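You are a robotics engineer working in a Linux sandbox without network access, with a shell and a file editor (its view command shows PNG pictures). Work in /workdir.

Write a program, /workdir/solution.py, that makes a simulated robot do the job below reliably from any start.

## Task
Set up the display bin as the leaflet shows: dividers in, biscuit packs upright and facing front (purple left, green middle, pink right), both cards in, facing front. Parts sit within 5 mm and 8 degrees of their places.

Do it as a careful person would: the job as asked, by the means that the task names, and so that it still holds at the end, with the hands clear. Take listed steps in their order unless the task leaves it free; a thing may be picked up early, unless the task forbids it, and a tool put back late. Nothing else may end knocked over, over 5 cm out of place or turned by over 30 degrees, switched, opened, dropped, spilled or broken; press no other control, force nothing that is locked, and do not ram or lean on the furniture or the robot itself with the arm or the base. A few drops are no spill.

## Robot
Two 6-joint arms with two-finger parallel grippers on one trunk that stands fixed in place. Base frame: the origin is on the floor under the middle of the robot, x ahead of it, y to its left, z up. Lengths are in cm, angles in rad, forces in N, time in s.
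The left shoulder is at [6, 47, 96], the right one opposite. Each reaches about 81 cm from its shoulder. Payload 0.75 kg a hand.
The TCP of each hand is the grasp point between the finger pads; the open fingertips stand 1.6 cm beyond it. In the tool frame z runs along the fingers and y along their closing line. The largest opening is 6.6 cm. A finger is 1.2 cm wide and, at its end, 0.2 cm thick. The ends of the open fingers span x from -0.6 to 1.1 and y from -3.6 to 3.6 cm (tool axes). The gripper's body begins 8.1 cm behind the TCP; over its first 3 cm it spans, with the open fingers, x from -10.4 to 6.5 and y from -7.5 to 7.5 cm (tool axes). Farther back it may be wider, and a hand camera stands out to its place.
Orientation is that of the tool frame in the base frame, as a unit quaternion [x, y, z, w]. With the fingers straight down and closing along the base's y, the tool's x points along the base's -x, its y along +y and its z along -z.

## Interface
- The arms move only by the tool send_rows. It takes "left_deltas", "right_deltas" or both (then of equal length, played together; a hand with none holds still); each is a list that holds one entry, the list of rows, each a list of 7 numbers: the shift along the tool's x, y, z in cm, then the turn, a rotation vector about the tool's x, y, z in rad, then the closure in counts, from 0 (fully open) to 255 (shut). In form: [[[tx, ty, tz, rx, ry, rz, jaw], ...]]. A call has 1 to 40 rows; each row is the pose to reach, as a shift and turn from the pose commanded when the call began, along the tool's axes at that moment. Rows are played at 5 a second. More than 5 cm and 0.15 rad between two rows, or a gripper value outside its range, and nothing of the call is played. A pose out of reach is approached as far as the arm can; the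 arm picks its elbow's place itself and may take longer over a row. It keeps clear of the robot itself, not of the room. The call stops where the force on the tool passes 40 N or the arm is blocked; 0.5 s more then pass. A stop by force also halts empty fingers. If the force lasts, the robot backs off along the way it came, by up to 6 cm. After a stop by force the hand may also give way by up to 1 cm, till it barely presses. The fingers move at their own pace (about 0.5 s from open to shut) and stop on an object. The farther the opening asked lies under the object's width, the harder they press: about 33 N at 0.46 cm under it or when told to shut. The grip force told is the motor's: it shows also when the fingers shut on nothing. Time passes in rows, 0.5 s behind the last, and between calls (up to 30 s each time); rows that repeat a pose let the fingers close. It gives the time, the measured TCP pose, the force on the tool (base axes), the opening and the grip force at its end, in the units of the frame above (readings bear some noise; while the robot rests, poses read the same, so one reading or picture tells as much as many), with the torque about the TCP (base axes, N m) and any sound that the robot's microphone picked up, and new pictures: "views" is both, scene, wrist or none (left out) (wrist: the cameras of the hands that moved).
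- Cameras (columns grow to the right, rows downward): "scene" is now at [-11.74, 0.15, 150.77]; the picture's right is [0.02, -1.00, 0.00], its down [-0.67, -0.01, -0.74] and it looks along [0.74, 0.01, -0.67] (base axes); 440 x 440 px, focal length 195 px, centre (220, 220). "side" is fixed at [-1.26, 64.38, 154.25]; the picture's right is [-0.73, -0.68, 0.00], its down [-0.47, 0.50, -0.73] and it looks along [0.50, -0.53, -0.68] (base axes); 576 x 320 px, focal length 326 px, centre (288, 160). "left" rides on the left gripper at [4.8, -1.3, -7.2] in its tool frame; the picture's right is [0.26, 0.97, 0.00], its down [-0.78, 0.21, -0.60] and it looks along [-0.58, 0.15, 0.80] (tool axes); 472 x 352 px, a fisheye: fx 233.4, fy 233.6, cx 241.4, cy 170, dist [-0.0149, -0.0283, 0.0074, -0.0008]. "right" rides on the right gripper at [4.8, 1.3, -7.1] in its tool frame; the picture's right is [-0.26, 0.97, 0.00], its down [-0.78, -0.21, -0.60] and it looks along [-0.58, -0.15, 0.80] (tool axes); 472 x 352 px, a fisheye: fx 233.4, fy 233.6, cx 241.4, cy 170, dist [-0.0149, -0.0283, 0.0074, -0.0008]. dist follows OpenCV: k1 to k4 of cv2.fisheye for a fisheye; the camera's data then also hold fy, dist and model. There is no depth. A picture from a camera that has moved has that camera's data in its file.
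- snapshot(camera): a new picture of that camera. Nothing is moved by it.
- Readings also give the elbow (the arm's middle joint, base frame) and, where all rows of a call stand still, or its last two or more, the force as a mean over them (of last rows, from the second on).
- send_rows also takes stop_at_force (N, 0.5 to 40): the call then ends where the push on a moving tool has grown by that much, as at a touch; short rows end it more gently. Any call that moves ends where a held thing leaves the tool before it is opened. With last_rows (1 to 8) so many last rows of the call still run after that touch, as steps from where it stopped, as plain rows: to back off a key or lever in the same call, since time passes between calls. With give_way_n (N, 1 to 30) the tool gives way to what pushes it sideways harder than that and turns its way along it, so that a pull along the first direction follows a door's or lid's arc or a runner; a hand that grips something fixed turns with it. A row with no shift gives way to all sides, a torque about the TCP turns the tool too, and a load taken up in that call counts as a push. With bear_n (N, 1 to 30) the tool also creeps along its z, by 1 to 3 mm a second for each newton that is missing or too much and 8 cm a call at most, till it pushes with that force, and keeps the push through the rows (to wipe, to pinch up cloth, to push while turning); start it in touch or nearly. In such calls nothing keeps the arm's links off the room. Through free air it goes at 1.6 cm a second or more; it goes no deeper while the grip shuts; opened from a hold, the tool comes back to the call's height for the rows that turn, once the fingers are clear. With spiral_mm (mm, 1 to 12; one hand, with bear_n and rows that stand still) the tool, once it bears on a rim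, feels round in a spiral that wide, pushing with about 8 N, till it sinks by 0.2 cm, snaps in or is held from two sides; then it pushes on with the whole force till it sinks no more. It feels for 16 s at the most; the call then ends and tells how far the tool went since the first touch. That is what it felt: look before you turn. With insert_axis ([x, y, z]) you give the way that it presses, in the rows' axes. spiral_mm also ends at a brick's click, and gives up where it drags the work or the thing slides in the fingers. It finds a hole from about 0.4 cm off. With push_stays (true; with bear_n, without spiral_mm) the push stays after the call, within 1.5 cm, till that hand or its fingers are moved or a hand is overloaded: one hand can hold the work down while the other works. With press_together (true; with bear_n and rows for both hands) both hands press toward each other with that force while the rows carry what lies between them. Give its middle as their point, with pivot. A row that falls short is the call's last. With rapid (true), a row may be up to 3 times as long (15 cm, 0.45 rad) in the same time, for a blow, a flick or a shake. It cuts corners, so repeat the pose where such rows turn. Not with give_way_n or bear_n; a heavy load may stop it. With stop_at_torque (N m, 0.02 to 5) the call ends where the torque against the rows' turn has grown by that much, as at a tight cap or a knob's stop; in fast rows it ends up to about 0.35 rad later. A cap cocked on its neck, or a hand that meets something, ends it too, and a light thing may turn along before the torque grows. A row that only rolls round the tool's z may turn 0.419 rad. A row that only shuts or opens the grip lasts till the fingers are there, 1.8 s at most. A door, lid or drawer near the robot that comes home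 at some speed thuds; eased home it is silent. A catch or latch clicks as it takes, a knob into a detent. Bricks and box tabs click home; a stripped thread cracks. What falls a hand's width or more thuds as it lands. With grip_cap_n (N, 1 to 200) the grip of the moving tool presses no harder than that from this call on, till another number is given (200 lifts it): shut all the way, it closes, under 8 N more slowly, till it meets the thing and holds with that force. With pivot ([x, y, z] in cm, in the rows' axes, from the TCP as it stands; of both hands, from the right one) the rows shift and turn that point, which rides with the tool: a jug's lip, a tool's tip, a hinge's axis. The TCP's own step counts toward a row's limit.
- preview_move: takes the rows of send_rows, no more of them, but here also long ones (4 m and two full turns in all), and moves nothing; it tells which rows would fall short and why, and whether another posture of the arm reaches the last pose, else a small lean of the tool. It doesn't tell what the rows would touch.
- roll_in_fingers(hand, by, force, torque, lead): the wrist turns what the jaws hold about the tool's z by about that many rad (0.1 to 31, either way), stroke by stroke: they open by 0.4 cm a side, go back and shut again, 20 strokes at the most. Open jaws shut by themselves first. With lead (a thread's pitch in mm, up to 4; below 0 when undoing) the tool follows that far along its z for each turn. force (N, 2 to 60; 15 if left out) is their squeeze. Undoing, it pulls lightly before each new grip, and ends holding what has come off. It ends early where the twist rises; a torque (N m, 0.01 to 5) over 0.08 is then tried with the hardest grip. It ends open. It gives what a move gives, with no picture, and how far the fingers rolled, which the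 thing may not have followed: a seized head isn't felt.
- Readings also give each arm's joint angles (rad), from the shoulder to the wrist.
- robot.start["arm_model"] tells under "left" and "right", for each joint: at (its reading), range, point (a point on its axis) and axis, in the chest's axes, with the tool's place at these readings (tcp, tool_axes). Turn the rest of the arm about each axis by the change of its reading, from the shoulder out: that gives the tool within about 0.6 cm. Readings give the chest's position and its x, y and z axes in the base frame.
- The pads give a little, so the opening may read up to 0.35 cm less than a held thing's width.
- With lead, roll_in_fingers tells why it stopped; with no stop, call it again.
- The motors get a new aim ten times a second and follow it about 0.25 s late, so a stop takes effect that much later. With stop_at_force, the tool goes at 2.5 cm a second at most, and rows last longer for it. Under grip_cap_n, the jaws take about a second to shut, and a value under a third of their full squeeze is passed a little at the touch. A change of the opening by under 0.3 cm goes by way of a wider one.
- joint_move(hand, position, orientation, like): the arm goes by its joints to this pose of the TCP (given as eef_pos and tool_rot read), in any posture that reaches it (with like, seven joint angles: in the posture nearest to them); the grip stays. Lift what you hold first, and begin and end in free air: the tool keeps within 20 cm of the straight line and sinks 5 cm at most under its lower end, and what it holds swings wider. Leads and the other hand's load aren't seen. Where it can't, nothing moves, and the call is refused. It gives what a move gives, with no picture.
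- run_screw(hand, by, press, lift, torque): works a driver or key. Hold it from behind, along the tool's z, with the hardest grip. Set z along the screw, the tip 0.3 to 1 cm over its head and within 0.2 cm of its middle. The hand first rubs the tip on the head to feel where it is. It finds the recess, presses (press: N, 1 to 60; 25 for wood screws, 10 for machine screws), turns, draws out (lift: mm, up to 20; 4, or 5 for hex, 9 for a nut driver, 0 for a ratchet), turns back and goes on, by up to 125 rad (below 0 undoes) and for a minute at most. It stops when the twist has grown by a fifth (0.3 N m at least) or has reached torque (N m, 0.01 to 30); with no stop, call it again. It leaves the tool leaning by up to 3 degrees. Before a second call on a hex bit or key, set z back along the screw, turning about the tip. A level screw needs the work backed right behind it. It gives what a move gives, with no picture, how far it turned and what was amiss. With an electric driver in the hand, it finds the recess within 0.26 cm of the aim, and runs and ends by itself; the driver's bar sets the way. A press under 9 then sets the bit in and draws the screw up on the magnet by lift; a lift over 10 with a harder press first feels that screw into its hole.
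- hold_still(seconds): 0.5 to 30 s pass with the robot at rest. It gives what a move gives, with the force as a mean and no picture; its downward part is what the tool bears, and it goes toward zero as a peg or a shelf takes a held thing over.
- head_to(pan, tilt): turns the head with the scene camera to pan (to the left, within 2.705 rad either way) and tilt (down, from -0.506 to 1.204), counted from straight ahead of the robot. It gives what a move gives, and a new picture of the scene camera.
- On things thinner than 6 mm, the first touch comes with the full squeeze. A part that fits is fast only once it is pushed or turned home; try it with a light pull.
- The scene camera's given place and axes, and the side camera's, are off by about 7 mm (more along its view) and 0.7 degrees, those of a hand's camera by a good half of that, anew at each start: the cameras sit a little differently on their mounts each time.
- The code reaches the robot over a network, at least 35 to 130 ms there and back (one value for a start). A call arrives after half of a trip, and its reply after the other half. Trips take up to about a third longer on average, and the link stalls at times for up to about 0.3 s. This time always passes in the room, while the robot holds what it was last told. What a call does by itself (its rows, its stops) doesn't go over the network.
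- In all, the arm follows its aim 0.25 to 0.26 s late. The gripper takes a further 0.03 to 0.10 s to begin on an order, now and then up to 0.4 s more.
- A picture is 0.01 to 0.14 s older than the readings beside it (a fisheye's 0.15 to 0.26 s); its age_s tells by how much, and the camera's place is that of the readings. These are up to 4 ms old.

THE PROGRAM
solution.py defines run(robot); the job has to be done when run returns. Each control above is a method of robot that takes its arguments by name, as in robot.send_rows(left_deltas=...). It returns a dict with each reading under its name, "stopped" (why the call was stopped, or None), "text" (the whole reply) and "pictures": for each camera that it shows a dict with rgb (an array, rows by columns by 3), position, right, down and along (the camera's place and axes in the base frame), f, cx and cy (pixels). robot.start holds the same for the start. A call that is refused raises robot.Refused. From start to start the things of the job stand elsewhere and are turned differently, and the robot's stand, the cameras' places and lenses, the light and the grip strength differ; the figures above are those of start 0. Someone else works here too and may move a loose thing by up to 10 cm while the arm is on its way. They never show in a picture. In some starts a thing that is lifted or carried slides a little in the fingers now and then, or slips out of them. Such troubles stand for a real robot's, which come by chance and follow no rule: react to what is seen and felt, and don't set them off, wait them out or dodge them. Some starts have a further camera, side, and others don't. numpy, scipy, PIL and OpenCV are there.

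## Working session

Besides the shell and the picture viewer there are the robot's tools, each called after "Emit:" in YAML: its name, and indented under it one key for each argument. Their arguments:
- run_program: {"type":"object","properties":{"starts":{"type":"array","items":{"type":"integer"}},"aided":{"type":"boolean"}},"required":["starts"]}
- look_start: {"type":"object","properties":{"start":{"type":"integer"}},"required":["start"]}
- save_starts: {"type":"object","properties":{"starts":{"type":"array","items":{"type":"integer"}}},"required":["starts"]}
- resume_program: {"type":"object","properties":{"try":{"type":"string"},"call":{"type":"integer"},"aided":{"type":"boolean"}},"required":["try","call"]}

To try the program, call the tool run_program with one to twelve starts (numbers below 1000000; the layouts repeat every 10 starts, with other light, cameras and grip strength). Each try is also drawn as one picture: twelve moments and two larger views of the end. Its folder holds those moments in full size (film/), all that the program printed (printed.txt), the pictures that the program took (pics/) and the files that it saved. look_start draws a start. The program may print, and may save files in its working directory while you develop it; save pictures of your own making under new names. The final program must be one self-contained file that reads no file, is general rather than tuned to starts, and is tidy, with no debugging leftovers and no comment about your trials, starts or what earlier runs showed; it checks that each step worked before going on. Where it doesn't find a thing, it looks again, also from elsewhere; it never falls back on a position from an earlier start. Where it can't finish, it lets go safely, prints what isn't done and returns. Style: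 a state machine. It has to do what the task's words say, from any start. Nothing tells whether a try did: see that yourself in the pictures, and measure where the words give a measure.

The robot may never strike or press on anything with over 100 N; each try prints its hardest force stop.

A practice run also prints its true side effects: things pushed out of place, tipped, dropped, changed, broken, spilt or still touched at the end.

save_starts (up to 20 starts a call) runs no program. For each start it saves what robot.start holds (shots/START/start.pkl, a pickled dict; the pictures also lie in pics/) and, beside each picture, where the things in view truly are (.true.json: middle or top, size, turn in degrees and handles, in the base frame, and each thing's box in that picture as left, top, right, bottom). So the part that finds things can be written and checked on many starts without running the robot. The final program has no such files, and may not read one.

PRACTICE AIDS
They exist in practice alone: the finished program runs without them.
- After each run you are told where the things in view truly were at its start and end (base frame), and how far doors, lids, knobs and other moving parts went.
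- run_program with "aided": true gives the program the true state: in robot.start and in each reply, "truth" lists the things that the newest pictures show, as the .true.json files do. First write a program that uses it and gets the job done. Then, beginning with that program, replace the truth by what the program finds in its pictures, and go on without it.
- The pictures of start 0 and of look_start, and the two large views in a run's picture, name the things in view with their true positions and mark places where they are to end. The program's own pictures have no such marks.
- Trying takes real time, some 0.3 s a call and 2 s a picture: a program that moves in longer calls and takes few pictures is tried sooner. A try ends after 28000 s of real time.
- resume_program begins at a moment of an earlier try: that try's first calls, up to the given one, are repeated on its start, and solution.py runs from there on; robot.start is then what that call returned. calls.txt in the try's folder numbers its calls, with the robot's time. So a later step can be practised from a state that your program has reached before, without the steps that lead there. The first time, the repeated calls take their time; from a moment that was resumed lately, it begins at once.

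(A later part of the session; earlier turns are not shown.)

```bash
cd /workdir; cat src/h_job.py
```

```text
# ---------------------------------------------------------------- the job

# How many rounds, and how many troubles, one task may take before it is left undone.
MOST_ROUNDS, MOST_TROUBLES = 40, 8


def lane(pose, low, high, margin):
    """An upright box around the given corners of a thing's frame."""
    return Solids.box([low[0] - margin, low[1] - margin, -200], [high[0] + margin, high[1] + margin, 200]).at(pose)


class Job:
    """The state machine. Each state is a method that returns the name of the next state."""

    def __init__(self, robot):
        self.room = Room(robot)
        self.work = Work(self.room)
        self.state, self.undone = "choose", []
        self.rounds, self.troubles = Counter(), Counter()
        self.calibrated, self.cramped, self.written_off, self.failed_passes = False, False, 0, 0
        self.bin_home = self.rack_home = self.part = self.picker = None

    def step(self):
        try:
            self.state = getattr(self, self.state)()
        except (Trouble, self.room.robot.Refused) as trouble:
            print(f"{self.task}, {self.state}: {trouble}")
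            self.troubles[self.task] += 1
            self.state = "choose" if self.state == "recover" else "recover"

    @property
    def place(self):
        """The next place to be filled."""
        return next((place for place in PLACES if place not in self.room.placed and place.name not in self.undone), None)

    @property
    def task(self):
        tasks = ["finding the bin and the rack"] * (not (self.room.bin and self.room.rack))
        tasks += [place.name for place in PLACES if place not in self.room.placed]
        tasks += ["putting the bin back"] * (self.bin_home is not None) + ["putting the rack back"] * (self.rack_home is not None)
        return next((task for task in tasks if task not in self.undone), "parking")

    @property
    def bin_goal(self):
        """The pose of the bin while it is filled; the farther it is off the middle, the nearer it has to be."""
        room, pose = self.room, self.room.bin.pose
        x = NEAREST_X if self.cramped else WORKING_X - 0.35 * abs(pose[1, 3])
        return pose if self.bin_loaded or (room.holder and room.holder.held.kind in PLATES) else flat(x, pose[1, 3], room.table, heading(pose))

    @property
    def bin_loaded(self):
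        return any(place.kind in FLAVOURS for place in self.room.placed)

    def lanes(self):
        """Where no pack is to be left lying."""
        room = self.room
        solids = lane(self.bin_goal, [-20, -13.3], [30, 13.3], 3.5)
        if room.stock or self.rack_home is not None:
            solids = solids + lane(shift(y=room.rack.pose[1, 3]), [50, -9], [90, 9], 3)
        return solids

    def in_the_way(self, solids):
        packs = [pack for pack in self.room.packs if solids.clearance(carry(pack.pose, pack.skin)) < 0]
        return min(packs, key=lambda pack: pack.pose[0, 3], default=None)

    def reach(self, arm, place, grip):
        """By how many cm the arm reaches a place, and the way down to it, with this grip on the part."""
        return min(arm.reserve(raised(self.bin_goal @ place.seat @ grip, cm)) for cm in (0, place.approach))

    def least_reach(self, place):
        """The reach to ask for at a place: less than usual where no grip of either arm has that much."""
        return min(0.5, max(self.reach(arm, place, grip) for arm in self.room.arms for grip in setting_grips(place.kind, arm)) - 0.3)

    def choices(self, arm, place):
        """The grips with which an arm can set a part into its place."""
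        least = self.least_reach(place)
        return [grip for grip in setting_grips(place.kind, arm) if self.reach(arm, place, grip) > least]

    def ready(self, arm):
        """Whether an arm holds the next part in a way that lets it set it in."""
        place, grip = self.place, inv(arm.held.grasp)
        return (place is not None and arm.held.kind == place.kind and place.admits(grip)
                and self.reach(arm, place, grip) > self.least_reach(place) - 1.2)

    def plate_choices(self, arm, index):
        """The grips on a plate in the rack that also serve at its place in the bin, or all where none does."""
        kind = STOCK[index]
        place = self.place if kind == self.place.kind else [place for place in PLACES if place.kind == kind][STOCK[:index].count(kind)]
        return self.choices(arm, place) or setting_grips(kind, arm)

    def rack_cost(self, arm):
        """Gives, for a pose of the rack, by how much its plates are out of reach."""
        choices = {index: self.plate_choices(arm, index) for index in self.room.stock}
        return lambda pose: max(1.0 - min(1.0, max(arm.reserve(pose @ shift(TIPPING) @ groove(index, lean=TIPPED) @ grip) for grip in grips))
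                                for index, grips in choices.items())

    def lying_cost(self, arm, part, clutter):
        """Gives, for a pose of a lying part, how far it is from one in which it can be picked up.

        A card has to stick out over the table's edge with one end, slanting toward the robot, so that it can be pinched.
        """
        room, rim, length = self.room, part.skin, part.half[0]
        grips = passing_grips(arm)[:1] + SQUARE_GRIPS[-6:] if part.kind in FLAVOURS else EDGE_GRIPS

        def cost(pose):
            overlap, far = -clutter.clearance(carry(raised(pose, 1 - part.rest), rim)), np.linalg.norm(pose[:2, 3] - arm.shoulder[:2])
            if part.kind in CARDS:
                inward, askew = (inv(room.brink) @ pose)[1, 3], pose[:3, 0] @ [0.87, 0.5 * arm.sign, 0]
                return (abs(inward - 0.33 * length) + 0.8 * length * askew ** 2 + 0.5 * max(0, abs(pose[0, 3] - 45.5) - 1.5)
                        + 20 * max(0, 1.1 - inward) + 3 * max(0, overlap + 0.1))
            outward = max(0, far - 74.5, abs(pose[1, 3] - room.bin.pose[1, 3]) - 49) + 0.15 * max(0, far - 70)
            return 2 * max(0, overlap) + 2 * outward + 0.1 * far * (part.kind in PLATES) - handiest(arm, pose, grips, clutter)[0]
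        return cost

    # ------------------------------------------------------------ states

    def choose(self):
        room, place, task = self.room, self.place, self.task
        self.rounds[task] += 1
        if self.rounds[task] > MOST_ROUNDS or self.troubles[task] > MOST_TROUBLES:
            return "give_up"
        if not room.bin or not room.rack:
            return "finish" if self.undone else "survey" if self.calibrated else "calibrate"
        if room.bin_in_doubt:
            return "find_bin"
        if room.holder:
            return "insert" if self.ready(room.holder) else "hand_over"
        if len(room.missing) > self.written_off:
            return "search"
        if place is None:
            return {"putting the bin back": "return_bin", "putting the rack back": "return_rack", "parking": "finish"}[task]
        if not -3 < room.bin.pose[0, 3] - self.bin_goal[0, 3] < 0.8:
            self.part, self.picker = self.in_the_way(lane(self.bin_goal, [-10.7, -13.3], [0, 13.3], 2.0)), None
            return "shift_pack" if self.part else "pull_bin"
        self.part = next((plate for plate in room.strays if plate.kind == place.kind), None)
        return "take_pack" if place.kind in FLAVOURS else "take_stray" if self.part else "take_plate"

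    def calibrate(self):
        room = self.room
        for arm in room.arms:
            room.park(arm)
        for arm in room.arms:
            views = []
            room.travel(arm, posture(arm, SURVEY[self.troubles[self.task] % len(SURVEY)]))
            for opening in (1.2, 3.0, 4.8, WIDEST):
                arm.grip(opening)
                views.append(room.look(arm))
            if not calibrate_mount(arm, views):
                raise Trouble(f"the {arm.side} camera does not show the fingers")
        self.calibrated = True
        return "survey"

    def survey(self):
        room, views = self.room, []
        for arm in room.arms:
            for view in room.tour(arm):
                room.observe(view)
                views.append(view)
            for x, y, side in ((-3, 3, (-0.7, 0.2, 1)), (0, 6, (0.1, 0.8, 1)), (0, 0, (-0.4, 0.4, 1))) if room.bin else ():
                for view in room.views_of(arm, carry(room.bin.pose, [x, y * arm.sign, 2]), [side], 22):
                    room.observe(view)
            room.park(arm)
        for view in views:
            view.refresh()
        if not room.bin:
            raise Trouble("the bin is not to be seen")
        room.sight_leaflet(views)
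        if not room.sight_rack([view for view in views if spot_rack(view, room.table)][:3], 5):
            raise Trouble("the rack is not to be seen")
        return "choose"

    def search(self):
        """Looks for missing parts: plates at the rack, and then anything around the last lead and over the whole table."""
        room, tried = self.room, []

        def views():
            first = room.left if room.lead is None else room.nearer(room.lead)
            if room.lead is not None:
                x, y = room.lead[:2, 3]
                yield from room.views_of(first, [x, y, room.table], ((-0.6, 0.4, 1), (-0.6, -0.3, 1)), 28)
                for aside in (0, 10, -10) if x < 36 else ():
                    yield from room.views_of(first, [18, y + aside, room.table], [(0.8, 0.1, 1)], 20)
            if set(room.missing) & set(PLATES):
                yield from room.views_of(room.nearer(room.rack.pose), room.rack.pose[:3, 3], ((-1, 0, 1), (-0.5, 0.6, 1)), 30)
            for arm in (first, room.other(first)):
                yield from room.tour(arm)
                room.park(arm)

        for view in views():
            room.observe(view)
            for kind in set(room.missing) & set(PLATES):
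                for guess in room.spot_strays(view, kind):
                    if kind in room.missing and all(apart(guess, other)[0] > 5 for other in tried):
                        tried.append(guess)
                        room.find_stray(kind, guess)
            if len(room.missing) <= self.written_off:
                break
        self.written_off = len(room.missing)
        return "choose"

    def search_again(self):
        """Starts over in the search for the part that is needed now, having moved any pack that may hide it."""
        self.written_off = 0
        self.troubles[self.task] += 2
        self.part, self.picker = next((pack for pack in self.room.packs if pack.pose[2, 3] > self.room.table + 1.4), None), None
        print(f"{self.task}: no such part is to be seen")
        return "shift_pack" if self.part else "choose"

    def find_bin(self):
        room = self.room
        self.work.look_at_bin(room.other(room.holder) if room.holder else room.arms[self.troubles[self.task] % 2])
        return "choose"

    def pull_bin(self):
        if self.bin_home is None:
            self.bin_home = self.room.bin.pose
        self.work.pull_bin(self.bin_goal)
        return "choose"

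    def take_plate(self):
        room = self.room
        arm = room.nearer(room.rack.pose)
        index = min((index for index, plate in room.stock.items() if plate.kind == self.place.kind), default=None)
        if index is None:
            return "search_again"
        self.work.look_at_rack()
        if self.rack_cost(arm)(room.rack.pose) > 0.6:
            return "pull_rack"
        pose = room.rack.pose @ shift(TIPPING) @ groove(index, lean=TIPPED)
        grip = max(self.plate_choices(arm, index), key=lambda grip: min(arm.reserve(pose @ grip), 0.3))
        self.work.pick_plate(arm, index, grip)
        return "choose"

    def take_stray(self):
        """Picks up a fallen plate, or has it pushed to where it can be picked up."""
        room, plate = self.room, self.part
        clutter, grips = room.clutter([plate]) + room.top, stray_grips(plate)
        arm, (spare, grip) = max(((arm, handiest(arm, plate.lying, grips, clutter)) for arm in room.arms), key=lambda pair: pair[1][0])
        print("  spare %.2f" % spare, arm.side, next(i for i, g in enumerate(grips) if g is grip))
        if spare < -0.2:
            return "push_part"
        self.work.pick_stray(arm, plate, grip)
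        self.failed_passes, self.cramped = 0, False
        return "choose"

    def pull_rack(self):
        """Draws the rack nearer by the top edge of a plate in it."""
        room = self.room
        arm, start, reach = room.nearer(room.rack.pose), room.rack.pose, self.rack_cost(room.nearer(room.rack.pose))
        if self.rack_home is None:
            self.rack_home = start
        plate = max(room.stock.values(), key=lambda plate: plate.kind == "divider")
        length, height, thickness = PLATES[plate.kind][0]
        back = (carry(inv(start) @ plate.pose, [0, height, -thickness]), np.array([-1, 0, 0]), 0.6 * length)
        fixed = room.clutter([room.rack, *room.stock.values(), *room.packs]) + room.top

        def cost(pose):
            rim = carry(pose, grid([-6, -2, 2, 6], [-9, 9], [1]))
            return (reach(pose) + 0.04 * abs(wrap(heading(pose) - heading(self.rack_home)))
                    + 0.15 * abs(pose[1, 3] - self.rack_home[1, 3]) + max(0, 1.5 - fixed.clearance(rim)))

        path, poses = plan_push(arm, start, [back], 8.0, 1.6, cost, fixed)
        if not path:
            raise Trouble("no pull brings the rack nearer")
        swept = [lane(pose, [-6.1, -6], [6.1, 6], 1.5) + lane(pose, [-2, -9], [5, 9], 1) for pose in poses[2:]]
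        self.part, self.picker = self.in_the_way(sum(swept, Solids())), None
        if self.part:
            return "shift_pack"
        self.work.push(arm, path)
        room.move_rack(poses[-2])
        return "choose"

    def take_pack(self):
        """Picks the handiest pack of the next flavour, or has it moved to where it can be picked."""
        room, options = self.room, []
        pickers = [room.other(arm) for arm in room.arms if self.choices(arm, self.place)]
        for pack in room.packs:
            if pack.kind == self.place.kind:
                picker = max(pickers, key=lambda arm: arm is room.nearer(pack.pose))
                spare, grip = handiest(picker, pack.lying, passing_grips(picker), room.clutter([pack]) + room.top)
                across = spare < 0 and picker is not room.nearer(pack.pose)
                options.append(((pack.setbacks // 2 + across, -spare), pack, picker, spare, grip))
        if not options:
            return "search_again"
        _, self.part, self.picker, spare, grip = min(options, key=lambda option: option[0])
        if spare < 0 or room.cover(self.part):
            return "shift_pack"
        self.work.pick_pack(self.picker, self.part, grip)
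        self.failed_passes = 0
        return "choose"

    def shift_pack(self):
        """Picks a pack, or the one that lies on it, in any way, to lay it down elsewhere."""
        room = self.room
        pack = self.part = room.cover(self.part) or self.part
        arm = room.nearer(pack.pose)
        spare, grip = handiest(arm, pack.lying, SHIFTING_GRIPS, room.clutter([pack]) + room.top)
        if spare < -min(0.1 + 0.2 * pack.setbacks, 0.55):
            return "push_part"
        self.work.pick_pack(arm, pack, grip)
        return "put_down"

    def put_down(self):
        arm = self.room.holder
        spot = self.work.free_spot(arm, self.picker, Solids()) if self.picker is self.room.other(arm) else None
        for keep_clear in (self.lanes(), lane(self.bin_goal, [-10.7, -13.3], [30, 13.3], 2.0)):
            spot = self.work.free_spot(arm, arm, keep_clear) if spot is None else spot
        if spot is None:
            raise Trouble("there is no free spot on the table")
        self.work.put_down(arm, spot)
        return "choose"

    def push_part(self):
        """Pushes a part that no grip fits into a better pose, or clears a pack next to it away."""
        room, part = self.room, self.part
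        arm, clutter = room.nearer(part.pose), room.clutter([part])
        if part.kind in PLATES and not (self.cramped or self.bin_loaded) and room.bin.solids.clearance(carry(part.pose, part.skin)) < 8:
            self.cramped = True
            return "choose"
        if part.kind in CARDS and (room.brink is None or room.nearer(room.brink) is not arm):
            room.find_brink(arm)
            return "choose"
        if self.work.nudge(arm, part, self.lying_cost(arm, part, clutter)):
            return "choose"
        near = [pack for pack in room.packs if pack is not part and apart(pack.pose, part.pose)[0] < part.half[0] + 10
                and handiest(room.nearer(pack.pose), pack.lying, SHIFTING_GRIPS, room.clutter([pack]))[0] >= -0.1]
        if not near:
            raise Trouble(f"a {part.kind} part lies where it cannot be got at")
        self.part, self.picker = min(near, key=lambda pack: apart(pack.pose, part.pose)[0]), None
        return "shift_pack"

    def hand_over(self):
        """Passes the held part to the other hand: with a grip that can set it in, or else with one that leads to such a grip."""
        giver, grips = self.room.holder, []
        thing, taker = giver.held, self.room.other(giver)
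        lay_down = thing.by_edges and thing.kind in FLAVOURS
        if self.place and thing.kind == self.place.kind:
            grips, own = self.choices(taker, self.place), self.choices(giver, self.place)
            if not lay_down:
                grips += sorted(holding_grips(thing.kind), key=lambda grip: not any(hands_apart(thing.kind, grip, each) for each in own))
        options = list(itertools.islice(self.work.passes(giver, grips), self.failed_passes + 1))
        if not options:
            return "put_down" if lay_down else "let_go"
        self.failed_passes += 1
        self.work.hand_over(giver, *options[-1])
        self.failed_passes = 0
        return "choose"

    def let_go(self):
        self.work.let_go(self.room.holder)
        return "choose"

    def insert(self):
        arm = self.room.holder
        self.work.insert(arm, self.place)
        self.room.park(arm)
        return "choose"

    def return_bin(self):
        self.part, self.picker = self.in_the_way(lane(self.bin_home, [-25, -13.3], [10.8, 13.3], 1.0)), None
        if self.part:
            return "shift_pack"
        self.work.push_bin(self.bin_home)
        self.bin_home = None
        return "choose"

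    def return_rack(self):
        room, home = self.room, self.rack_home
        self.work.look_at_rack()

        def cost(pose):
            return apart(pose, home)[0] + 0.15 * apart(pose, home)[1]

        if cost(room.rack.pose) < 2.0:
            self.rack_home = None
            return "choose"
        arm = room.nearer(room.rack.pose)
        path, poses = plan_push(arm, room.rack.pose, box_faces(RACK, RACK[2], 1.2), 8.0, 1.0, cost, room.clutter([room.rack]))
        if not path:
            raise Trouble("no push brings the rack home")
        self.work.push(arm, path)
        room.move_rack(poses[-2])
        return "choose"

    def recover(self):
        if self.part:
            self.part.setbacks += 1
        for arm in sorted(self.room.arms, key=lambda arm: arm.held is not None):
            self.work.get_clear(arm)
        return "choose"

    def give_up(self):
        """Leaves the present task undone."""
        self.undone.append(self.task)
        return None if self.undone[-1] == "parking" else "choose"

    def finish(self):
        for arm in self.room.arms:
            self.room.park(arm)
        return None


def run(robot):
    job = Job(robot)
    while job.state:
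        job.step()
    print("Not done: " + ", ".join(job.undone) if job.undone else "The display bin is set up.")
```

```bash
cd /workdir; grep -v '^  off\|^  plate\|^  rack' runs/049_start56/trace.txt | cut -c1-150 | awk 'NR>=24 && NR<=130' | paste -sd' ' | fold -w 4000; echo; grep -n "give_up" runs/049_start56/trace.txt
```

```text
== 173 take_plate t=317 == 176 pull_rack t=321 == 176 shift_pack t=321 == 183 put_down t=336 == 189 choose t=344 == 189 take_plate t=344 == 193 pull_rack t=353 == 193 shift_pack t=353 == 200 put_down t=367 == 206 choose t=375 == 206 take_plate t=375 == 209 pull_rack t=381 == 209 shift_pack t=381 == 217 put_down t=396 == 223 choose t=404 == 223 take_plate t=404 == 226 pull_rack t=410 == 226 shift_pack t=410 == 233 put_down t=423 == 239 choose t=431 == 239 take_plate t=431 == 242 pull_rack t=437 == 242 shift_pack t=437 == 250 put_down t=452 == 256 choose t=460 == 256 take_plate t=460 == 259 pull_rack t=467 == 259 shift_pack t=467 == 268 put_down t=482 == 274 choose t=489 == 274 take_plate t=489 == 277 pull_rack t=496 == 277 shift_pack t=496 == 284 put_down t=509 == 290 choose t=517 == 290 take_plate t=517 == 293 pull_rack t=523 == 293 shift_pack t=523 == 300 put_down t=537 == 306 choose t=545 == 306 take_plate t=545 == 309 pull_rack t=551 == 309 shift_pack t=551 == 316 put_down t=565 == 322 choose t=572 == 322 take_plate t=572 == 325 pull_rack t=579 == 325 shift_pack t=579 == 333 put_down t=593 == 339 choose t=601 == 339 take_plate t=601 == 342 pull_rack t=607 == 342 shift_pack t=607 == 350 put_down t=622 == 356 choose t=630 == 356 take_plate t=630 == 359 pull_rack t=636 == 359 shift_pack t=636 == 367 put_down t=650 == 373 choose t=658 == 373 take_plate t=658 == 376 pull_rack t=664 == 376 shift_pack t=664 == 384 put_down t=678 == 390 choose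 t=686 == 390 take_plate t=686 == 393 pull_rack t=693 == 393 shift_pack t=693 == 401 put_down t=707 == 407 choose t=715 == 407 take_plate t=715 == 410 pull_rack t=721 == 410 shift_pack t=721 == 417 put_down t=735 == 423 choose t=743 == 423 take_plate t=743 == 426 pull_rack t=750 == 426 shift_pack t=750 == 433 put_down t=763 == 439 choose t=771 == 439 take_plate t=771 == 442 pull_rack t=778 == 442 shift_pack t=778 == 449 put_down t=791 == 455 choose t=799 == 455 take_plate t=799 == 458 pull_rack t=806 == 458 shift_pack t=806 == 466 put_down t=820 == 472 choose t=827 == 472 take_plate t=827 == 475 pull_rack t=834 == 475 shift_pack t=834 == 482 put_down t=847 == 488 choose t=854 == 488 take_plate t=854 == 491 pull_rack t=861 == 491 shift_pack t=861 == 499 put_down t=875 == 505 choose t=883 == 505 take_plate t=883 == 508 pull_rack t=890 == 508 shift_pack t=890 == 515 put_down t=903 == 521 choose t=911 == 521 take_plate t=911 == 524 pull_rack t=917

397:== 750 give_up t=1304
728:== 1702 give_up t=3009
```

```bash
cd /workdir; grep -v '^  plate\|^  rack' runs/049_start64/trace.txt | cut -c1-150 | head -90; echo ......; grep -v '^  plate\|^  rack' runs/049_start66/trace.txt | grep -n "^==" | awk '{print $3}' | sort | uniq -c
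```

```text
== 0 choose t=0
== 0 calibrate t=0
== 32 survey t=41
  leaflet 0.52/303 [70.91 -2.25 74.24] -0.8738567245747153
== 104 choose t=182
== 104 shift_pack t=182
== 112 put_down t=195
== 118 choose t=206
== 118 pull_bin t=206
left divider, pull_bin: the right hand met something on its way down
== 126 recover t=219
== 129 choose t=224
== 129 pull_bin t=224
left divider, pull_bin: the right hand met something on its way down
== 137 recover t=232
== 140 choose t=237
== 140 pull_bin t=237
left divider, pull_bin: the right hand met something on its way down
== 148 recover t=246
== 151 choose t=251
== 151 pull_bin t=251
left divider, pull_bin: the right hand met something on its way down
== 159 recover t=260
== 163 choose t=265
== 163 pull_bin t=265
left divider, pull_bin: the right hand met something on its way down
== 171 recover t=274
== 174 choose t=279
== 174 pull_bin t=279
left divider, pull_bin: the right hand met something on its way down
== 182 recover t=287
== 185 choose t=292
== 185 pull_bin t=292
left divider, pull_bin: the right hand met something on its way down
== 193 recover t=301
== 196 choose t=306
== 196 pull_bin t=306
left divider, pull_bin: the right hand met something on its way down
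== 204 recover t=314
== 208 choose t=320
== 208 pull_bin t=320
left divider, pull_bin: the right hand met something on its way down
== 216 recover t=328
== 219 choose t=333
== 219 give_up t=333
== 219 choose t=333
== 219 pull_bin t=333
right divider, pull_bin: the right hand met something on its way down
== 227 recover t=341
== 230 choose t=346
== 230 pull_bin t=346
  [call 236] stopped in row 1 (right hand): the force on the tool passed its limit at 40 N (the readings are from after the stop); the commanded pose 
right divider, pull_bin: the right hand met something on its way down
== 238 recover t=355
== 241 choose t=360
== 241 pull_bin t=360
right divider, pull_bin: the right hand met something on its way down
== 250 recover t=369
== 254 choose t=374
== 254 pull_bin t=374
right divider, pull_bin: the right hand met something on its way down
== 262 recover t=383
== 266 choose t=389
== 266 pull_bin t=389
right divider, pull_bin: the right hand met something on its way down
== 274 recover t=398
== 277 choose t=403
== 277 pull_bin t=403
right divider, pull_bin: the right hand met something on its way down
== 285 recover t=411
== 288 choose t=416
== 288 pull_bin t=416
right divider, pull_bin: the right hand met something on its way down
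== 296 recover t=424
== 299 choose t=429
== 299 pull_bin t=429
right divider, pull_bin: the right hand met something on its way down
== 307 recover t=438
== 310 choose t=442
== 310 pull_bin t=442
right divider, pull_bin: the right hand met something on its way down
== 318 recover t=451
== 321 choose t=455
== 321 give_up t=455
== 321 choose t=455
== 321 pull_bin t=455
  [call 327] stopped in row 1 (right hand): the force on the tool passed its limit at 40 N (the readings are from after the stop); the commanded pose 
purple pack 5, pull_bin: the right hand met something on its way down
== 329 recover t=464
== 332 choose t=469
......
      1 calibrate
    191 choose
      3 give_up
    154 hand_over
     12 insert
      1 let_go
      1 pull_bin
      4 pull_rack
      2 put_down
      1 recover
      2 search
      2 shift_pack
      1 survey
     11 take_pack
      6 take_plate
      1 take_stray
```

```bash
cd /workdir; cat src/f_room.py
```

```text
# ---------------------------------------------------------------- the room

TABLE = 74.0
# The arms refuse to reach down this close to the platform.
PLATFORM_FOOT = Solids.box([-60, -80, 0], [19.9, 80, 79])
# The middle of the far side of the table, which the hands keep out of until the leaflet has been found.
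BACKDROP = Solids.box([67, -27, 0], [100, 27, 100])
# Joint angles of the left arm; the right arm takes their mirror image.
HOME = (-0.1, -0.25, 2.0, 0.0, 1.25, 0.0)
SURVEY = ((-0.02, 0.45, 1.33, -0.02, 0.66, -2.36), (-0.1, 0.61, 1.02, -0.35, 1.16, -1.65),
          (-0.23, 0.1, 1.94, -0.69, 0.73, -1.63), (-0.67, 0.58, 1.12, -0.54, 1.6, -0.6),
          (-0.36, 0.12, 1.77, -0.02, 1.72, 0.7), (-0.6, 0.33, 1.65, 0.47, 1.6, 1.39),
          (-0.25, 0.68, 0.94, 0.65, 1.33, 2.21), (-0.51, 0.22, 1.73, 0.6, 0.75, 2.25))
# The line of sight, in the tool frame, that runs through the free part of a hand's picture.
SIGHT = unit([-0.25, 0, 1])


def posture(arm, joints):
    return np.multiply(joints, [arm.sign, 1, 1, arm.sign, 1, arm.sign])


def effort(q, start):
    return float(np.linalg.norm((q - start) * [2, 2, 1.5, 0.7, 0.7, 0.5]))


def solids_of(things, without=()):
    return sum((thing.solids for thing in things if thing and thing not in without), Solids())


class Room:
    """Where everything is, and how the arms get about and look at it."""

    def __init__(self, robot):
        self.robot = robot
        self.arms = self.left, self.right = [Arm(robot, side) for side in ("left", "right")]
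        self.calibration = Calibration(self.arms, TABLE)
        self.bin = self.rack = self.leaflet = self.brink = self.lead = None
        self.packs, self.stock, self.strays, self.placed = [], {}, [], {}
        self.bin_in_doubt = False
        # Camera places that have not served for the part that is in work.
        self.shunned = []

    @property
    def table(self):
        return self.calibration.table

    @property
    def top(self):
        """The table as a solid."""
        if self.brink is None:
            return Solids.box([0, -150, 0], [200, 150, self.table])
        return Solids.box([-150, 0, -self.table], [150, 200, 0]).at(self.brink)

    @property
    def holder(self):
        return next((arm for arm in self.arms if arm.held), None)

    @property
    def parts(self):
        """All parts that no hand holds."""
        return [*self.packs, *self.stock.values(), *self.strays, *self.placed.values()]

    @property
    def missing(self):
        """The kinds of the parts that are not accounted for."""
        known = Counter(thing.kind for thing in [*self.parts, self.left.held, self.right.held] if thing)
        return list((Counter(place.kind for place in PLACES) - known).elements())

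    def other(self, arm):
        return self.right if arm is self.left else self.left

    def level(self, pose):
        return flat(*pose[:2, 3], self.table, heading(pose))

    def nearer(self, pose):
        return self.left if pose[1, 3] > 0 else self.right

    def clutter(self, without=()):
        """The robot's platform and everything that stands on the table."""
        backdrop = self.leaflet.solids if self.leaflet else BACKDROP
        return PLATFORM + PLATFORM_FOOT + backdrop + solids_of([self.bin, self.rack, *self.parts], without)

    def obstacles(self, arm):
        other = self.other(arm)
        return self.clutter() + self.top + other.body() + solids_of([other.held])

    def screens(self, arm, without=()):
        """What may stand between the arm's camera and what it looks at."""
        things = [self.rack, *self.stock.values(), *self.strays, *self.placed.values(), self.left.held, self.right.held]
        return PLATFORM + self.other(arm).body() + solids_of(things, without)

    # ------------------------------------------------------------ getting about

    def route(self, arm, q):
        """A list of joint angles that leads to q well clear of everything, or None."""
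        obstacles, home = self.obstacles(arm), posture(arm, HOME)
        ends = [(arm.skin(end), obstacles.clearance(arm.skin(end))) for end in (arm.goal, q)]

        def clear(point, margin):
            points = arm.skin(point)
            near = min(room + 0.15 * max(0, np.linalg.norm(points - end, axis=1).max() - 5) for end, room in ends)
            return obstacles.clearance(points) > min(near - 0.3, margin)

        def lifted(end, by):
            return [end - [0, by, 0, 0, 0, 0]] if by else []

        ways = sorted(itertools.product((0, 1), (0, 0.15, 0.4), (0, 0.15, 0.4)), key=sum)
        for margin, (by_home, first, last) in itertools.product((2.2, 0.8), ways):
            stops = [arm.goal, *lifted(arm.goal, first), *[home] * by_home, *lifted(q, last), q]
            path = [point for a, b in zip(stops, stops[1:]) for point in arm.joint_path(b, a)]
            if all(clear(point, margin) for point in path):
                return path
        return None

    def travel(self, arm, q):
        if q is None:
            raise Trouble(f"the {arm.side} hand cannot reach its goal")
        if arm.lost:
            arm.sync()
        other = self.other(arm)
        path = self.route(arm, q) if other.body().clearance(arm.skin(q)) > 1.0 else None
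        if path is None and not other.held:
            self.park(other)
            path = self.route(arm, q)
        if path is None:
            raise Trouble(f"the {arm.side} hand has no free way")
        if not arm.follow(path):
            raise Trouble(f"the {arm.side} hand was stopped on its way")

    def go(self, arm, pose):
        self.travel(arm, arm.joints_for(pose, 0.04))

    def park(self, arm):
        home = posture(arm, HOME)
        if arm.lost:
            arm.sync()
        if effort(arm.goal, home) > 0.01:
            arm.follow(self.route(arm, home) or arm.joint_path(home))

    def viewpoints(self, arm, target, toward, distance, subjects):
        """Joint angles from which the camera looks at a target from about the given side, best first.

        Where subjects are given, as (thing, sigma), the viewpoints are ranked by how well they measure them.
        """
        eye, found = arm.mount[:3, 3], []
        sight = unit(SIGHT - [0, eye[1] / distance, 0])
        base = np.stack([unit(np.cross([0, 1, 0], sight)), unit(np.cross(sight, np.cross([0, 1, 0], sight))), sight])
        toward = unit(toward)
        across = unit(np.cross([0.01, 0, 1], toward))
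        free = cv2.erode(arm.lens.free(arm.mount, WIDEST), np.ones((15, 15)))
        screens = [self.screens(arm, [thing]) for thing, _ in subjects]
        for a, b in grid(*[np.arange(-3, 4) * 0.22] * 2):
            back = unit(toward + a * across + b * np.cross(toward, across))
            down, spot, open_edges = unit(back * back[2] - [0.01, 0, 1]), target + distance * back, []
            for (thing, sigma), solids in zip(subjects, screens):
                edges = thing.shape(carry(inv(thing.pose), spot))
                open_edges.append((thing.pose, sigma, edges[~solids.hide(carry(thing.pose, edges.points), spot)]))
            for roll in np.radians(np.arange(-180, 180, 20)):
                R = rot(back * roll) @ np.stack([down, np.cross(-back, down), -back], 1) @ base
                tool = frame(R, spot - R @ eye)
                if arm.reserve(tool) > 1.0:
                    cost = (1 if subjects else 4) * np.hypot(a, b) + 0.15 * effort(arm.solve(tool), arm.goal)
                    cost += 1.5 * sum(np.linalg.norm(spot - other) < 6 for other in self.shunned)
                    for pose, sigma, edges in open_edges:
                        uv = arm.lens.project(carry(inv(tool @ arm.mount) @ pose, edges.points))
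                        cost -= sharpness(edges[sample(free, uv) > 0.99], carry(inv(pose), spot), sigma)
                    found.append((cost, tool))
        obstacles, hand = self.obstacles(arm), self.other(arm).body()
        for _, tool in sorted(found, key=lambda pair: pair[0]):
            q = arm.joints_for(tool)
            if (q is not None and obstacles.clearance(arm.skin(q)) > 2.0
                    and (subjects or not hand.hide(target[None], carry(tool, eye))[0])):
                yield q

    def look(self, arm):
        reply = self.robot.hold_still(seconds=0.5)
        for each in self.arms:
            each.note(reply)
        return View(arm, self.robot.snapshot(camera=arm.side)["pictures"][arm.side])

    def aim_at(self, arm, target, toward, distance, subjects=()):
        """Moves the camera to see a target from about the given side."""
        arm.opening = WIDEST
        for scale in (1, 1.2, 0.8, 1.45):
            for q in itertools.islice(self.viewpoints(arm, np.asarray(target), toward, scale * distance, subjects), 8):
                if self.route(arm, q):
                    return self.travel(arm, q)
        raise Trouble(f"the {arm.side} camera finds no place to look from")

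    def look_at(self, arm, target, toward, distance, subjects=()):
        self.aim_at(arm, target, toward, distance, subjects)
        return self.look(arm)

    def look_down_at(self, arm, pack):
        """Looks closely at the spot where a pack should lie. Returns what was seen."""
        return self.observe(self.look_at(arm, pack.pose[:3, 3], (0.7 if pack.pose[0, 3] < 30 else -0.7, 0.1 * arm.sign, 1), 20))

    def views_of(self, arm, target, sides, distance):
        """Pictures of a target, one after the other, from those of the given sides that the arm can get to."""
        for x, y, z in sides:
            try:
                yield self.look_at(arm, target, (x, y * arm.sign, z), distance)
            except Trouble as trouble:
                print(trouble)

    def tour(self, arm):
        """Pictures that together cover the arm's half of the table."""
        arm.opening = WIDEST
        for joints in SURVEY:
            if self.route(arm, posture(arm, joints)):
                self.travel(arm, posture(arm, joints))
                yield self.look(arm)

    # ------------------------------------------------------------ reading pictures

    def observe(self, view):
        """Updates what lies on the table, and the calibration, from one picture. Returns what was seen."""
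        view.refresh()
        view.shade(PLATFORM)
        sightings = self.sight_packs(view)
        seen = self.calibration.fuse(view, sightings) if sightings else []
        for pack, fit in sightings:
            if pack not in seen and np.linalg.norm(view.eye - fit.pose[:3, 3]) < 36:
                pack.pose = Fit(pack.shape, [view], fit.pose, ASKEW, (4, 3, 2.5)).pose
                seen.append(pack)
        for pack in list(self.packs):
            if pack in seen:
                pack.credit = min(pack.credit + 1, 2)
            elif self.should_show(view, pack) or pack.credit == 0:
                pack.credit -= 1
                if pack.credit <= 0:
                    self.forget(pack)
        fit = self.sight_bin(view)
        if fit:
            self.bin = self.bin or Thing("bin", fit.pose)
            seen += self.calibration.fuse(view, [(self.bin, fit)])
        self.follow_bin()
        return seen

    def forget(self, pack):
        self.calibration.release(pack)
        if pack in self.packs:
            self.packs.remove(pack)
            self.lead = pack.pose if pack.credit >= 0 else self.lead

    def should_show(self, view, pack):
        corners = carry(pack.lying, grid([-4.5, 0, 4.5], [-3.5, 0, 3.5], [0.5]))
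        line = view.eye - pack.pose[:3, 3]
        screens = self.screens(view.arm) + solids_of([self.bin, self.cover(pack)])
        return (np.linalg.norm(line) < 36 and unit(line)[2] > 0.6 and sample(view.free, view.pixels(corners)).min() > 0.99
                and not screens.hide(corners, view.eye).any())

    def cover(self, pack):
        """Another pack that lies on this one, or None."""
        return next((other for other in self.packs
                     if other.pose[2, 3] > pack.pose[2, 3] + 0.3 and apart(other.pose, pack.pose)[0] < 6.5), None)

    def fit_pack(self, view, guess):
        """The flavour and the fit of the pack that lies about where it is guessed, level or askew."""
        distance, (cm, degrees) = np.linalg.norm(view.eye - guess[:3, 3]), self.calibration.doubt(view)
        off = cm + distance * np.radians(degrees) * 0.7
        for sigma in [spread([1 + off, 1 + off, off], [degrees + 1, degrees + 1, 8])] + [ASKEW] * (int(distance) < 36):
            fit = Fit(print_shape, [view], guess, sigma, (np.clip(150 / distance, 4, 9), 4, 3))
            alike = likeness(view, "pink", fit.pose)
            if alike < 0.2:
                break
            flavour = fit.score > 0.6 and fit.count > 15 and alike > 0.4 and flavour_at(view, fit.pose)
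            if flavour:
                fit = Fit(SHAPES[flavour], [view], fit.pose, sigma, (3, 2.5))
                expected = any(pack.kind == flavour and apart(pack.pose, fit.pose)[0] < 1.5 for pack in self.packs)
                if fit.score > 0.72 and fit.count >= (27 if expected else 35) * (1 - covered(view, fit.pose)):
                    return flavour, fit
        return None, None

    def guess_packs(self, view, sightings):
        """Poses, away from the sightings so far, at which packs may lie.

        A spot that gives no sighting is sought at all turns if it has the colour of a missing pack or is partly under the platform.
        """
        taken, held = solids_of([self.bin, self.rack]), solids_of([self.left.held, self.right.held])

        def unexplained(guess):
            return all(apart(guess, fit.pose)[0] >= 3 for _, fit in sightings)

        guesses = [guess for guess in [pack.pose for pack in self.packs] + spot_packs(view, self.table + 1.03)
                   if unit(view.eye - guess[:3, 3])[2] >= 0.45 and taken.clearance(guess[None, :3, 3]) >= 0
                   and not (taken + held).hide(guess[None, :3, 3], view.eye)[0]]
        yield from filter(unexplained, guesses)
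        kinds = {*self.missing, *(pack.kind for pack in self.packs if pack.pose[0, 3] < 22)} & set(FLAVOURS)
        spots = {(*guess[:3, 3], kind) for guess in filter(unexplained, guesses) for kind in kinds
                 if (guess[0, 3] < 22 and 0.15 < covered(view, guess) < 0.7)
                 or (np.linalg.norm(view.eye - guess[:3, 3]) < 36 and flavour_at(view, guess) == kind)}
        for (*spot, kind), (roll, yaw) in itertools.product(sorted(spots)[:4], grid((0, 180), range(0, 360, 45))):
            if unexplained(shift(*spot)):
                yield from filter(unexplained, seek(SHAPES[kind], [view], flat(*spot, yaw) @ turn("x", roll), slides(2.1, 0.3, 22), 0.25)[:1])

    def sight_packs(self, view):
        sightings = []
        for guess in self.guess_packs(view, sightings):
            flavour, fit = self.fit_pack(view, guess)
            if flavour and all(apart(fit.pose, other.pose)[0] > 2 for _, other in sightings):
                near = [pack for pack in self.packs if pack.kind == flavour and apart(pack.pose, fit.pose)[0] < 5
                        and all(pack is not thing for thing, _ in sightings)]
                if not near:
                    near = [Thing(flavour, fit.pose)]
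                    self.packs += near
                sightings.append((min(near, key=lambda pack: apart(pack.pose, fit.pose)[0]), fit))
        return sightings

    def sight_bin(self, view):
        """Fits the bin's own edges. An empty bin that has been moved is sought; others have to be where they are thought."""
        known = self.placed or self.bin in self.calibration.marks
        guesses = [self.bin.pose] if known or (self.bin and not self.bin_in_doubt) else spot_bin(view, self.table)[:1]
        if not guesses or np.linalg.norm(guesses[0][:3, 3] - view.eye) > 40:
            return None
        cm, degrees = self.calibration.doubt(view)
        sigma = spread([1.0, 1.0, cm + 0.2], [degrees + 0.2, degrees + 0.2, 4])
        starts = [(0, 0, 0)] if known else grid([-3.2, -1.6, 0, 1.6, 3.2], [-1.2, 0, 1.2], [-3, 3])
        screens, reaches = [self.screens(view.arm)], (6, 4, 3, 2.5) if self.placed else (10, 7, 5, 3, 2.5)
        fit = max((Fit(bin_shape, [view], guesses[0] @ flat(x, y, 0, angle), sigma, reaches, screens)
                   for x, y, angle in starts), key=lambda fit: fit.hits)
        if known and fit.count > 90 and fit.score < 0.3:
            self.bin_in_doubt = True
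        least = 40 if self.placed else 60 if known else 110
        return fit if fit.score > 0.6 and fit.hits > least else None

    def sight_display(self, view, cm):
        """Fits the bin together with the plates in it, up to so many cm from where it is thought. Returns its pose or None."""
        plates = {place: thing for place, thing in self.placed.items() if place.kind in PLATES}
        members, screens = [(place.kind, place.seat) for place in plates], self.screens(view.arm, plates.values())
        starts = [self.bin.pose]
        if cm and members:
            starts += list(seek(group_shape(members), [view], self.bin.pose, slides(cm, 0.8, min(3 * cm, 20)), 0.4, screens))
        shape, sigma = group_shape([("bin", np.eye(4)), *members]), spread([1.5, 1.5, 0.15], [0.4, 0.4, 6])
        fit = max((Fit(shape, [view], start, sigma, (9, 6, 5, 5), [screens]) for start in starts), key=lambda fit: fit.hits)
        print("  display %.2f/%d" % (fit.score, fit.count), (to_six(inv(self.bin.pose) @ fit.pose) * [10, 10, 10, 57, 57, 57]).round(1))
        return self.level(fit.pose) if fit.score > 0.45 and fit.hits > 40 else None

    def move_bin(self, pose):
        self.calibration.release(self.bin)
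        self.bin.pose = self.level(pose)
        self.follow_bin()

    def move_rack(self, pose):
        self.rack.pose = self.level(pose)
        for index, plate in self.stock.items():
            plate.pose = self.rack.pose @ groove(index)

    def follow_bin(self):
        for place, thing in self.placed.items():
            thing.pose = self.bin.pose @ place.seat

    def sight_rack(self, views, cm):
        """Fits the rack, and then each plate that is still in it, to pictures. Returns whether it showed."""
        left = list(self.stock if self.rack else range(len(STOCK)))
        shape = group_shape([("rack", np.eye(4))] + [(STOCK[index], groove(index)) for index in left])
        guesses = [self.rack.pose] if self.rack else [guess for view in views for guess in spot_rack(view, self.table)]
        sigma = spread([2, 2, 0.2], [0.7, 0.7, 10])
        fits = [Fit(shape, views, start, sigma, (10, 7, 5, 4, 4))
                for guess in guesses[:2] for start in seek(shape, views, guess, slides(cm, 1.0, 24), 0.8)]
        fit = max(fits, key=lambda fit: fit.hits, default=None)
        if fit is None or fit.score < 0.37 or fit.hits < 30:
            return False
        self.rack = self.rack or Thing("rack", fit.pose)
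        self.stock = {index: Thing(STOCK[index], fit.pose) for index in left}
        self.move_rack(fit.pose)
        fit = self.refit(self.rack, views, spread([0.5, 0.5, 0.1], [0.3, 0.3, 3]), (7, 5, 3))
        print("  rack %.2f/%d" % (fit.score, fit.count), (to_six(inv(self.rack.pose) @ fit.pose) * [10, 10, 10, 57, 57, 57]).round(1))
        if fit.score > 0.6 and fit.hits > 30:
            self.move_rack(fit.pose)
        for index in self.stock:
            self.sight_plate(index, views)
        return True

    def sight_plate(self, index, views):
        """Finds how a plate leans in its groove. Returns whether it showed."""
        plate, sigma = self.stock[index], spread([0.7, 0.07, 0.12], [2, 1, 0.7])
        fit = self.refit(plate, views, sigma, (8, 5, 4, 3), [self.rack.pose @ groove(index, *place) for place in grid([-0.6, 0.6], [-6, 0, 6])])
        print("  plate", index, "%.2f/%d" % (fit.score, fit.count), (to_six(inv(self.rack.pose @ groove(index)) @ fit.pose) * [10, 10, 10, 57, 57, 57]).round(1))
        if fit.score > 0.45:
            plate.pose = fit.pose
        return fit.score > 0.45

    def fit_stray(self, kind, views, guess):
        """The best fit of a plate that lies, leans or stands about where it is guessed."""
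        shape, eye = plate_shape(kind), views[0].eye
        spot = next((spot for spot in spot_plate(views[0], kind, self.table) if apart(spot, guess)[0] < 10), guess)
        line, starts = spot[:3, 3] - eye, []
        for yaw, (pitch, roll) in itertools.product((0, 45, 90, 135), ((0, 0), (0, 45), (0, -45), (0, 90), (28, 0), (-28, 0))):
            slant = turn("z", heading(spot) + yaw) @ turn("y", pitch) @ turn("x", roll)
            height = self.table + np.abs(slant[2, :3]) @ PLATES[kind][0] + 0.7
            starts.append(shift(*eye + line * (height - eye[2]) / line[2]) @ slant)
        for moves, width in ((scatter(2.2, [18, 10, 16]), 1.4), (scatter(0.9, [9, 4, 6]), 0.7)):
            starts = [seek(shape, views, start, moves, width)[0] for start in starts]
        return max((Fit(shape, views, start, ASKEW, (10, 7, 5, 3, 2.5)) for start in [guess, *starts]), key=lambda fit: fit.hits)

    def blank_lookalikes(self, view, kind):
        alike = [thing for thing in self.parts if thing.kind == kind]
        for thing in alike + [self.bin] * (kind == "ticket"):
            view.blank(carry(thing.pose, thing.skin))

    def spot_strays(self, view, kind):
        """Rough poses of what looks like a fallen plate."""
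        self.blank_lookalikes(view, kind)
        behind = solids_of([self.leaflet])
        return [spot for spot in spot_plate(view, kind, self.table)
                if PLATFORM_FOOT.clearance(spot[None, :3, 3]) > 0 and not behind.hide(spot[None, :3, 3], view.eye)[0]]

    def find_stray(self, kind, guess):
        """Looks closely for a fallen plate, and adds it to what is known. Returns whether it showed."""
        arm, views = self.nearer(guess), []
        for view in self.views_of(arm, guess[:3, 3], ((-0.6, 0.55, 1), (-0.3, -0.6, 1), (-1, 0, 0.8)), 27):
            self.observe(view)
            self.blank_lookalikes(view, kind)
            views.append(view)
            fit = self.fit_stray(kind, views, guess) if len(views) > 1 else None
            if fit: print("  stray %.2f/%d" % (fit.score, fit.count), fit.pose[:3, 3], "%.0f" % heading(fit.pose), fit.pose[2, :3], fit.sigma.round(2))
            if fit and fit.score > 0.62 and fit.hits > 50:
                break
        else:
            return False
        plate = Thing(kind, fit.pose)
        if carry(plate.pose, plate.skin)[:, 2].max() < self.table + 1.3:
            start = raised(self.level(fit.pose), plate.rest)
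            plate.pose = Fit(plate_shape(kind), views, start, spread([1, 1, 0.01], [0.05, 0.05, 5]), (6, 4, 3)).pose
        plate.way_round_known = kind not in CARDS
        for view in views:
            self.read_card(plate, view)
        self.strays.append(plate)
        return True

    def read_card(self, card, view):
        """Finds from its print which way round a card is, if that is not known; its back is plain."""
        if card.way_round_known:
            return
        ways = [card.pose @ way for way in WAYS_ROUND]
        alike = [likeness(view, card.kind, way, self.screens(view.arm, [card])) for way in ways]
        print("  alike", np.round(alike, 2))
        if max(alike) > 0.4:
            card.pose, card.way_round_known = ways[np.argmax(alike)], True
        elif carry(inv(card.pose), view.eye)[2] > 0:
            card.pose = ways[-1]

    def find_brink(self, arm):
        """Looks for the table's edge on an arm's side."""
        guess = flat(45, 60 * arm.sign, self.table, 90 + 90 * arm.sign)
        views = list(self.views_of(arm, guess[:3, 3], ((-0.5, -0.5, 1), (-0.2, -0.2, 1)), 30))
        start = seek(SHAPES["brink"], views, guess, slides(14, 1.0, 6), 0.8)[0]
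        fit = Fit(SHAPES["brink"], views, start, spread([0.1, 2, 0.01], [0.05, 0.05, 4]), (10, 7, 5, 3))
        print("  brink %.2f/%d" % (fit.score, fit.count), fit.pose[:3, 3], heading(fit.pose))
        if fit.score < 0.5:
            raise Trouble("the table's edge does not show")
        self.brink = self.level(fit.pose)

    def sight_leaflet(self, views):
        """Seeks the leaflet behind the bin."""
        start = seek(SHAPES["leaflet"], views, flat(self.bin.pose[0, 3] + 20, self.bin.pose[1, 3], self.table, 0), slides(7, 1.0, 0), 0.8)
        fit = Fit(SHAPES["leaflet"], views, start[0], spread([2, 2, 0.2], [0.3, 0.3, 4]), (10, 7, 5, 4))
        print("  leaflet %.2f/%d" % (fit.score, fit.count), fit.pose[:3, 3], heading(fit.pose))
        if fit.score > 0.4:
            self.leaflet = Thing("leaflet", self.level(fit.pose))

    def refit(self, thing, views, sigma, reaches, starts=()):
        """The best fit of a thing, from where it is thought to be or from the given poses."""
        ribs = RIBS.at(self.bin.pose) if self.bin else Solids()
        screens = [self.screens(view.arm, [thing]) + ribs for view in views]
        fits = [Fit(thing.shape, views, start, sigma, reaches, screens) for start in list(starts) or [thing.pose]]
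        return max(fits, key=lambda fit: fit.hits)
```

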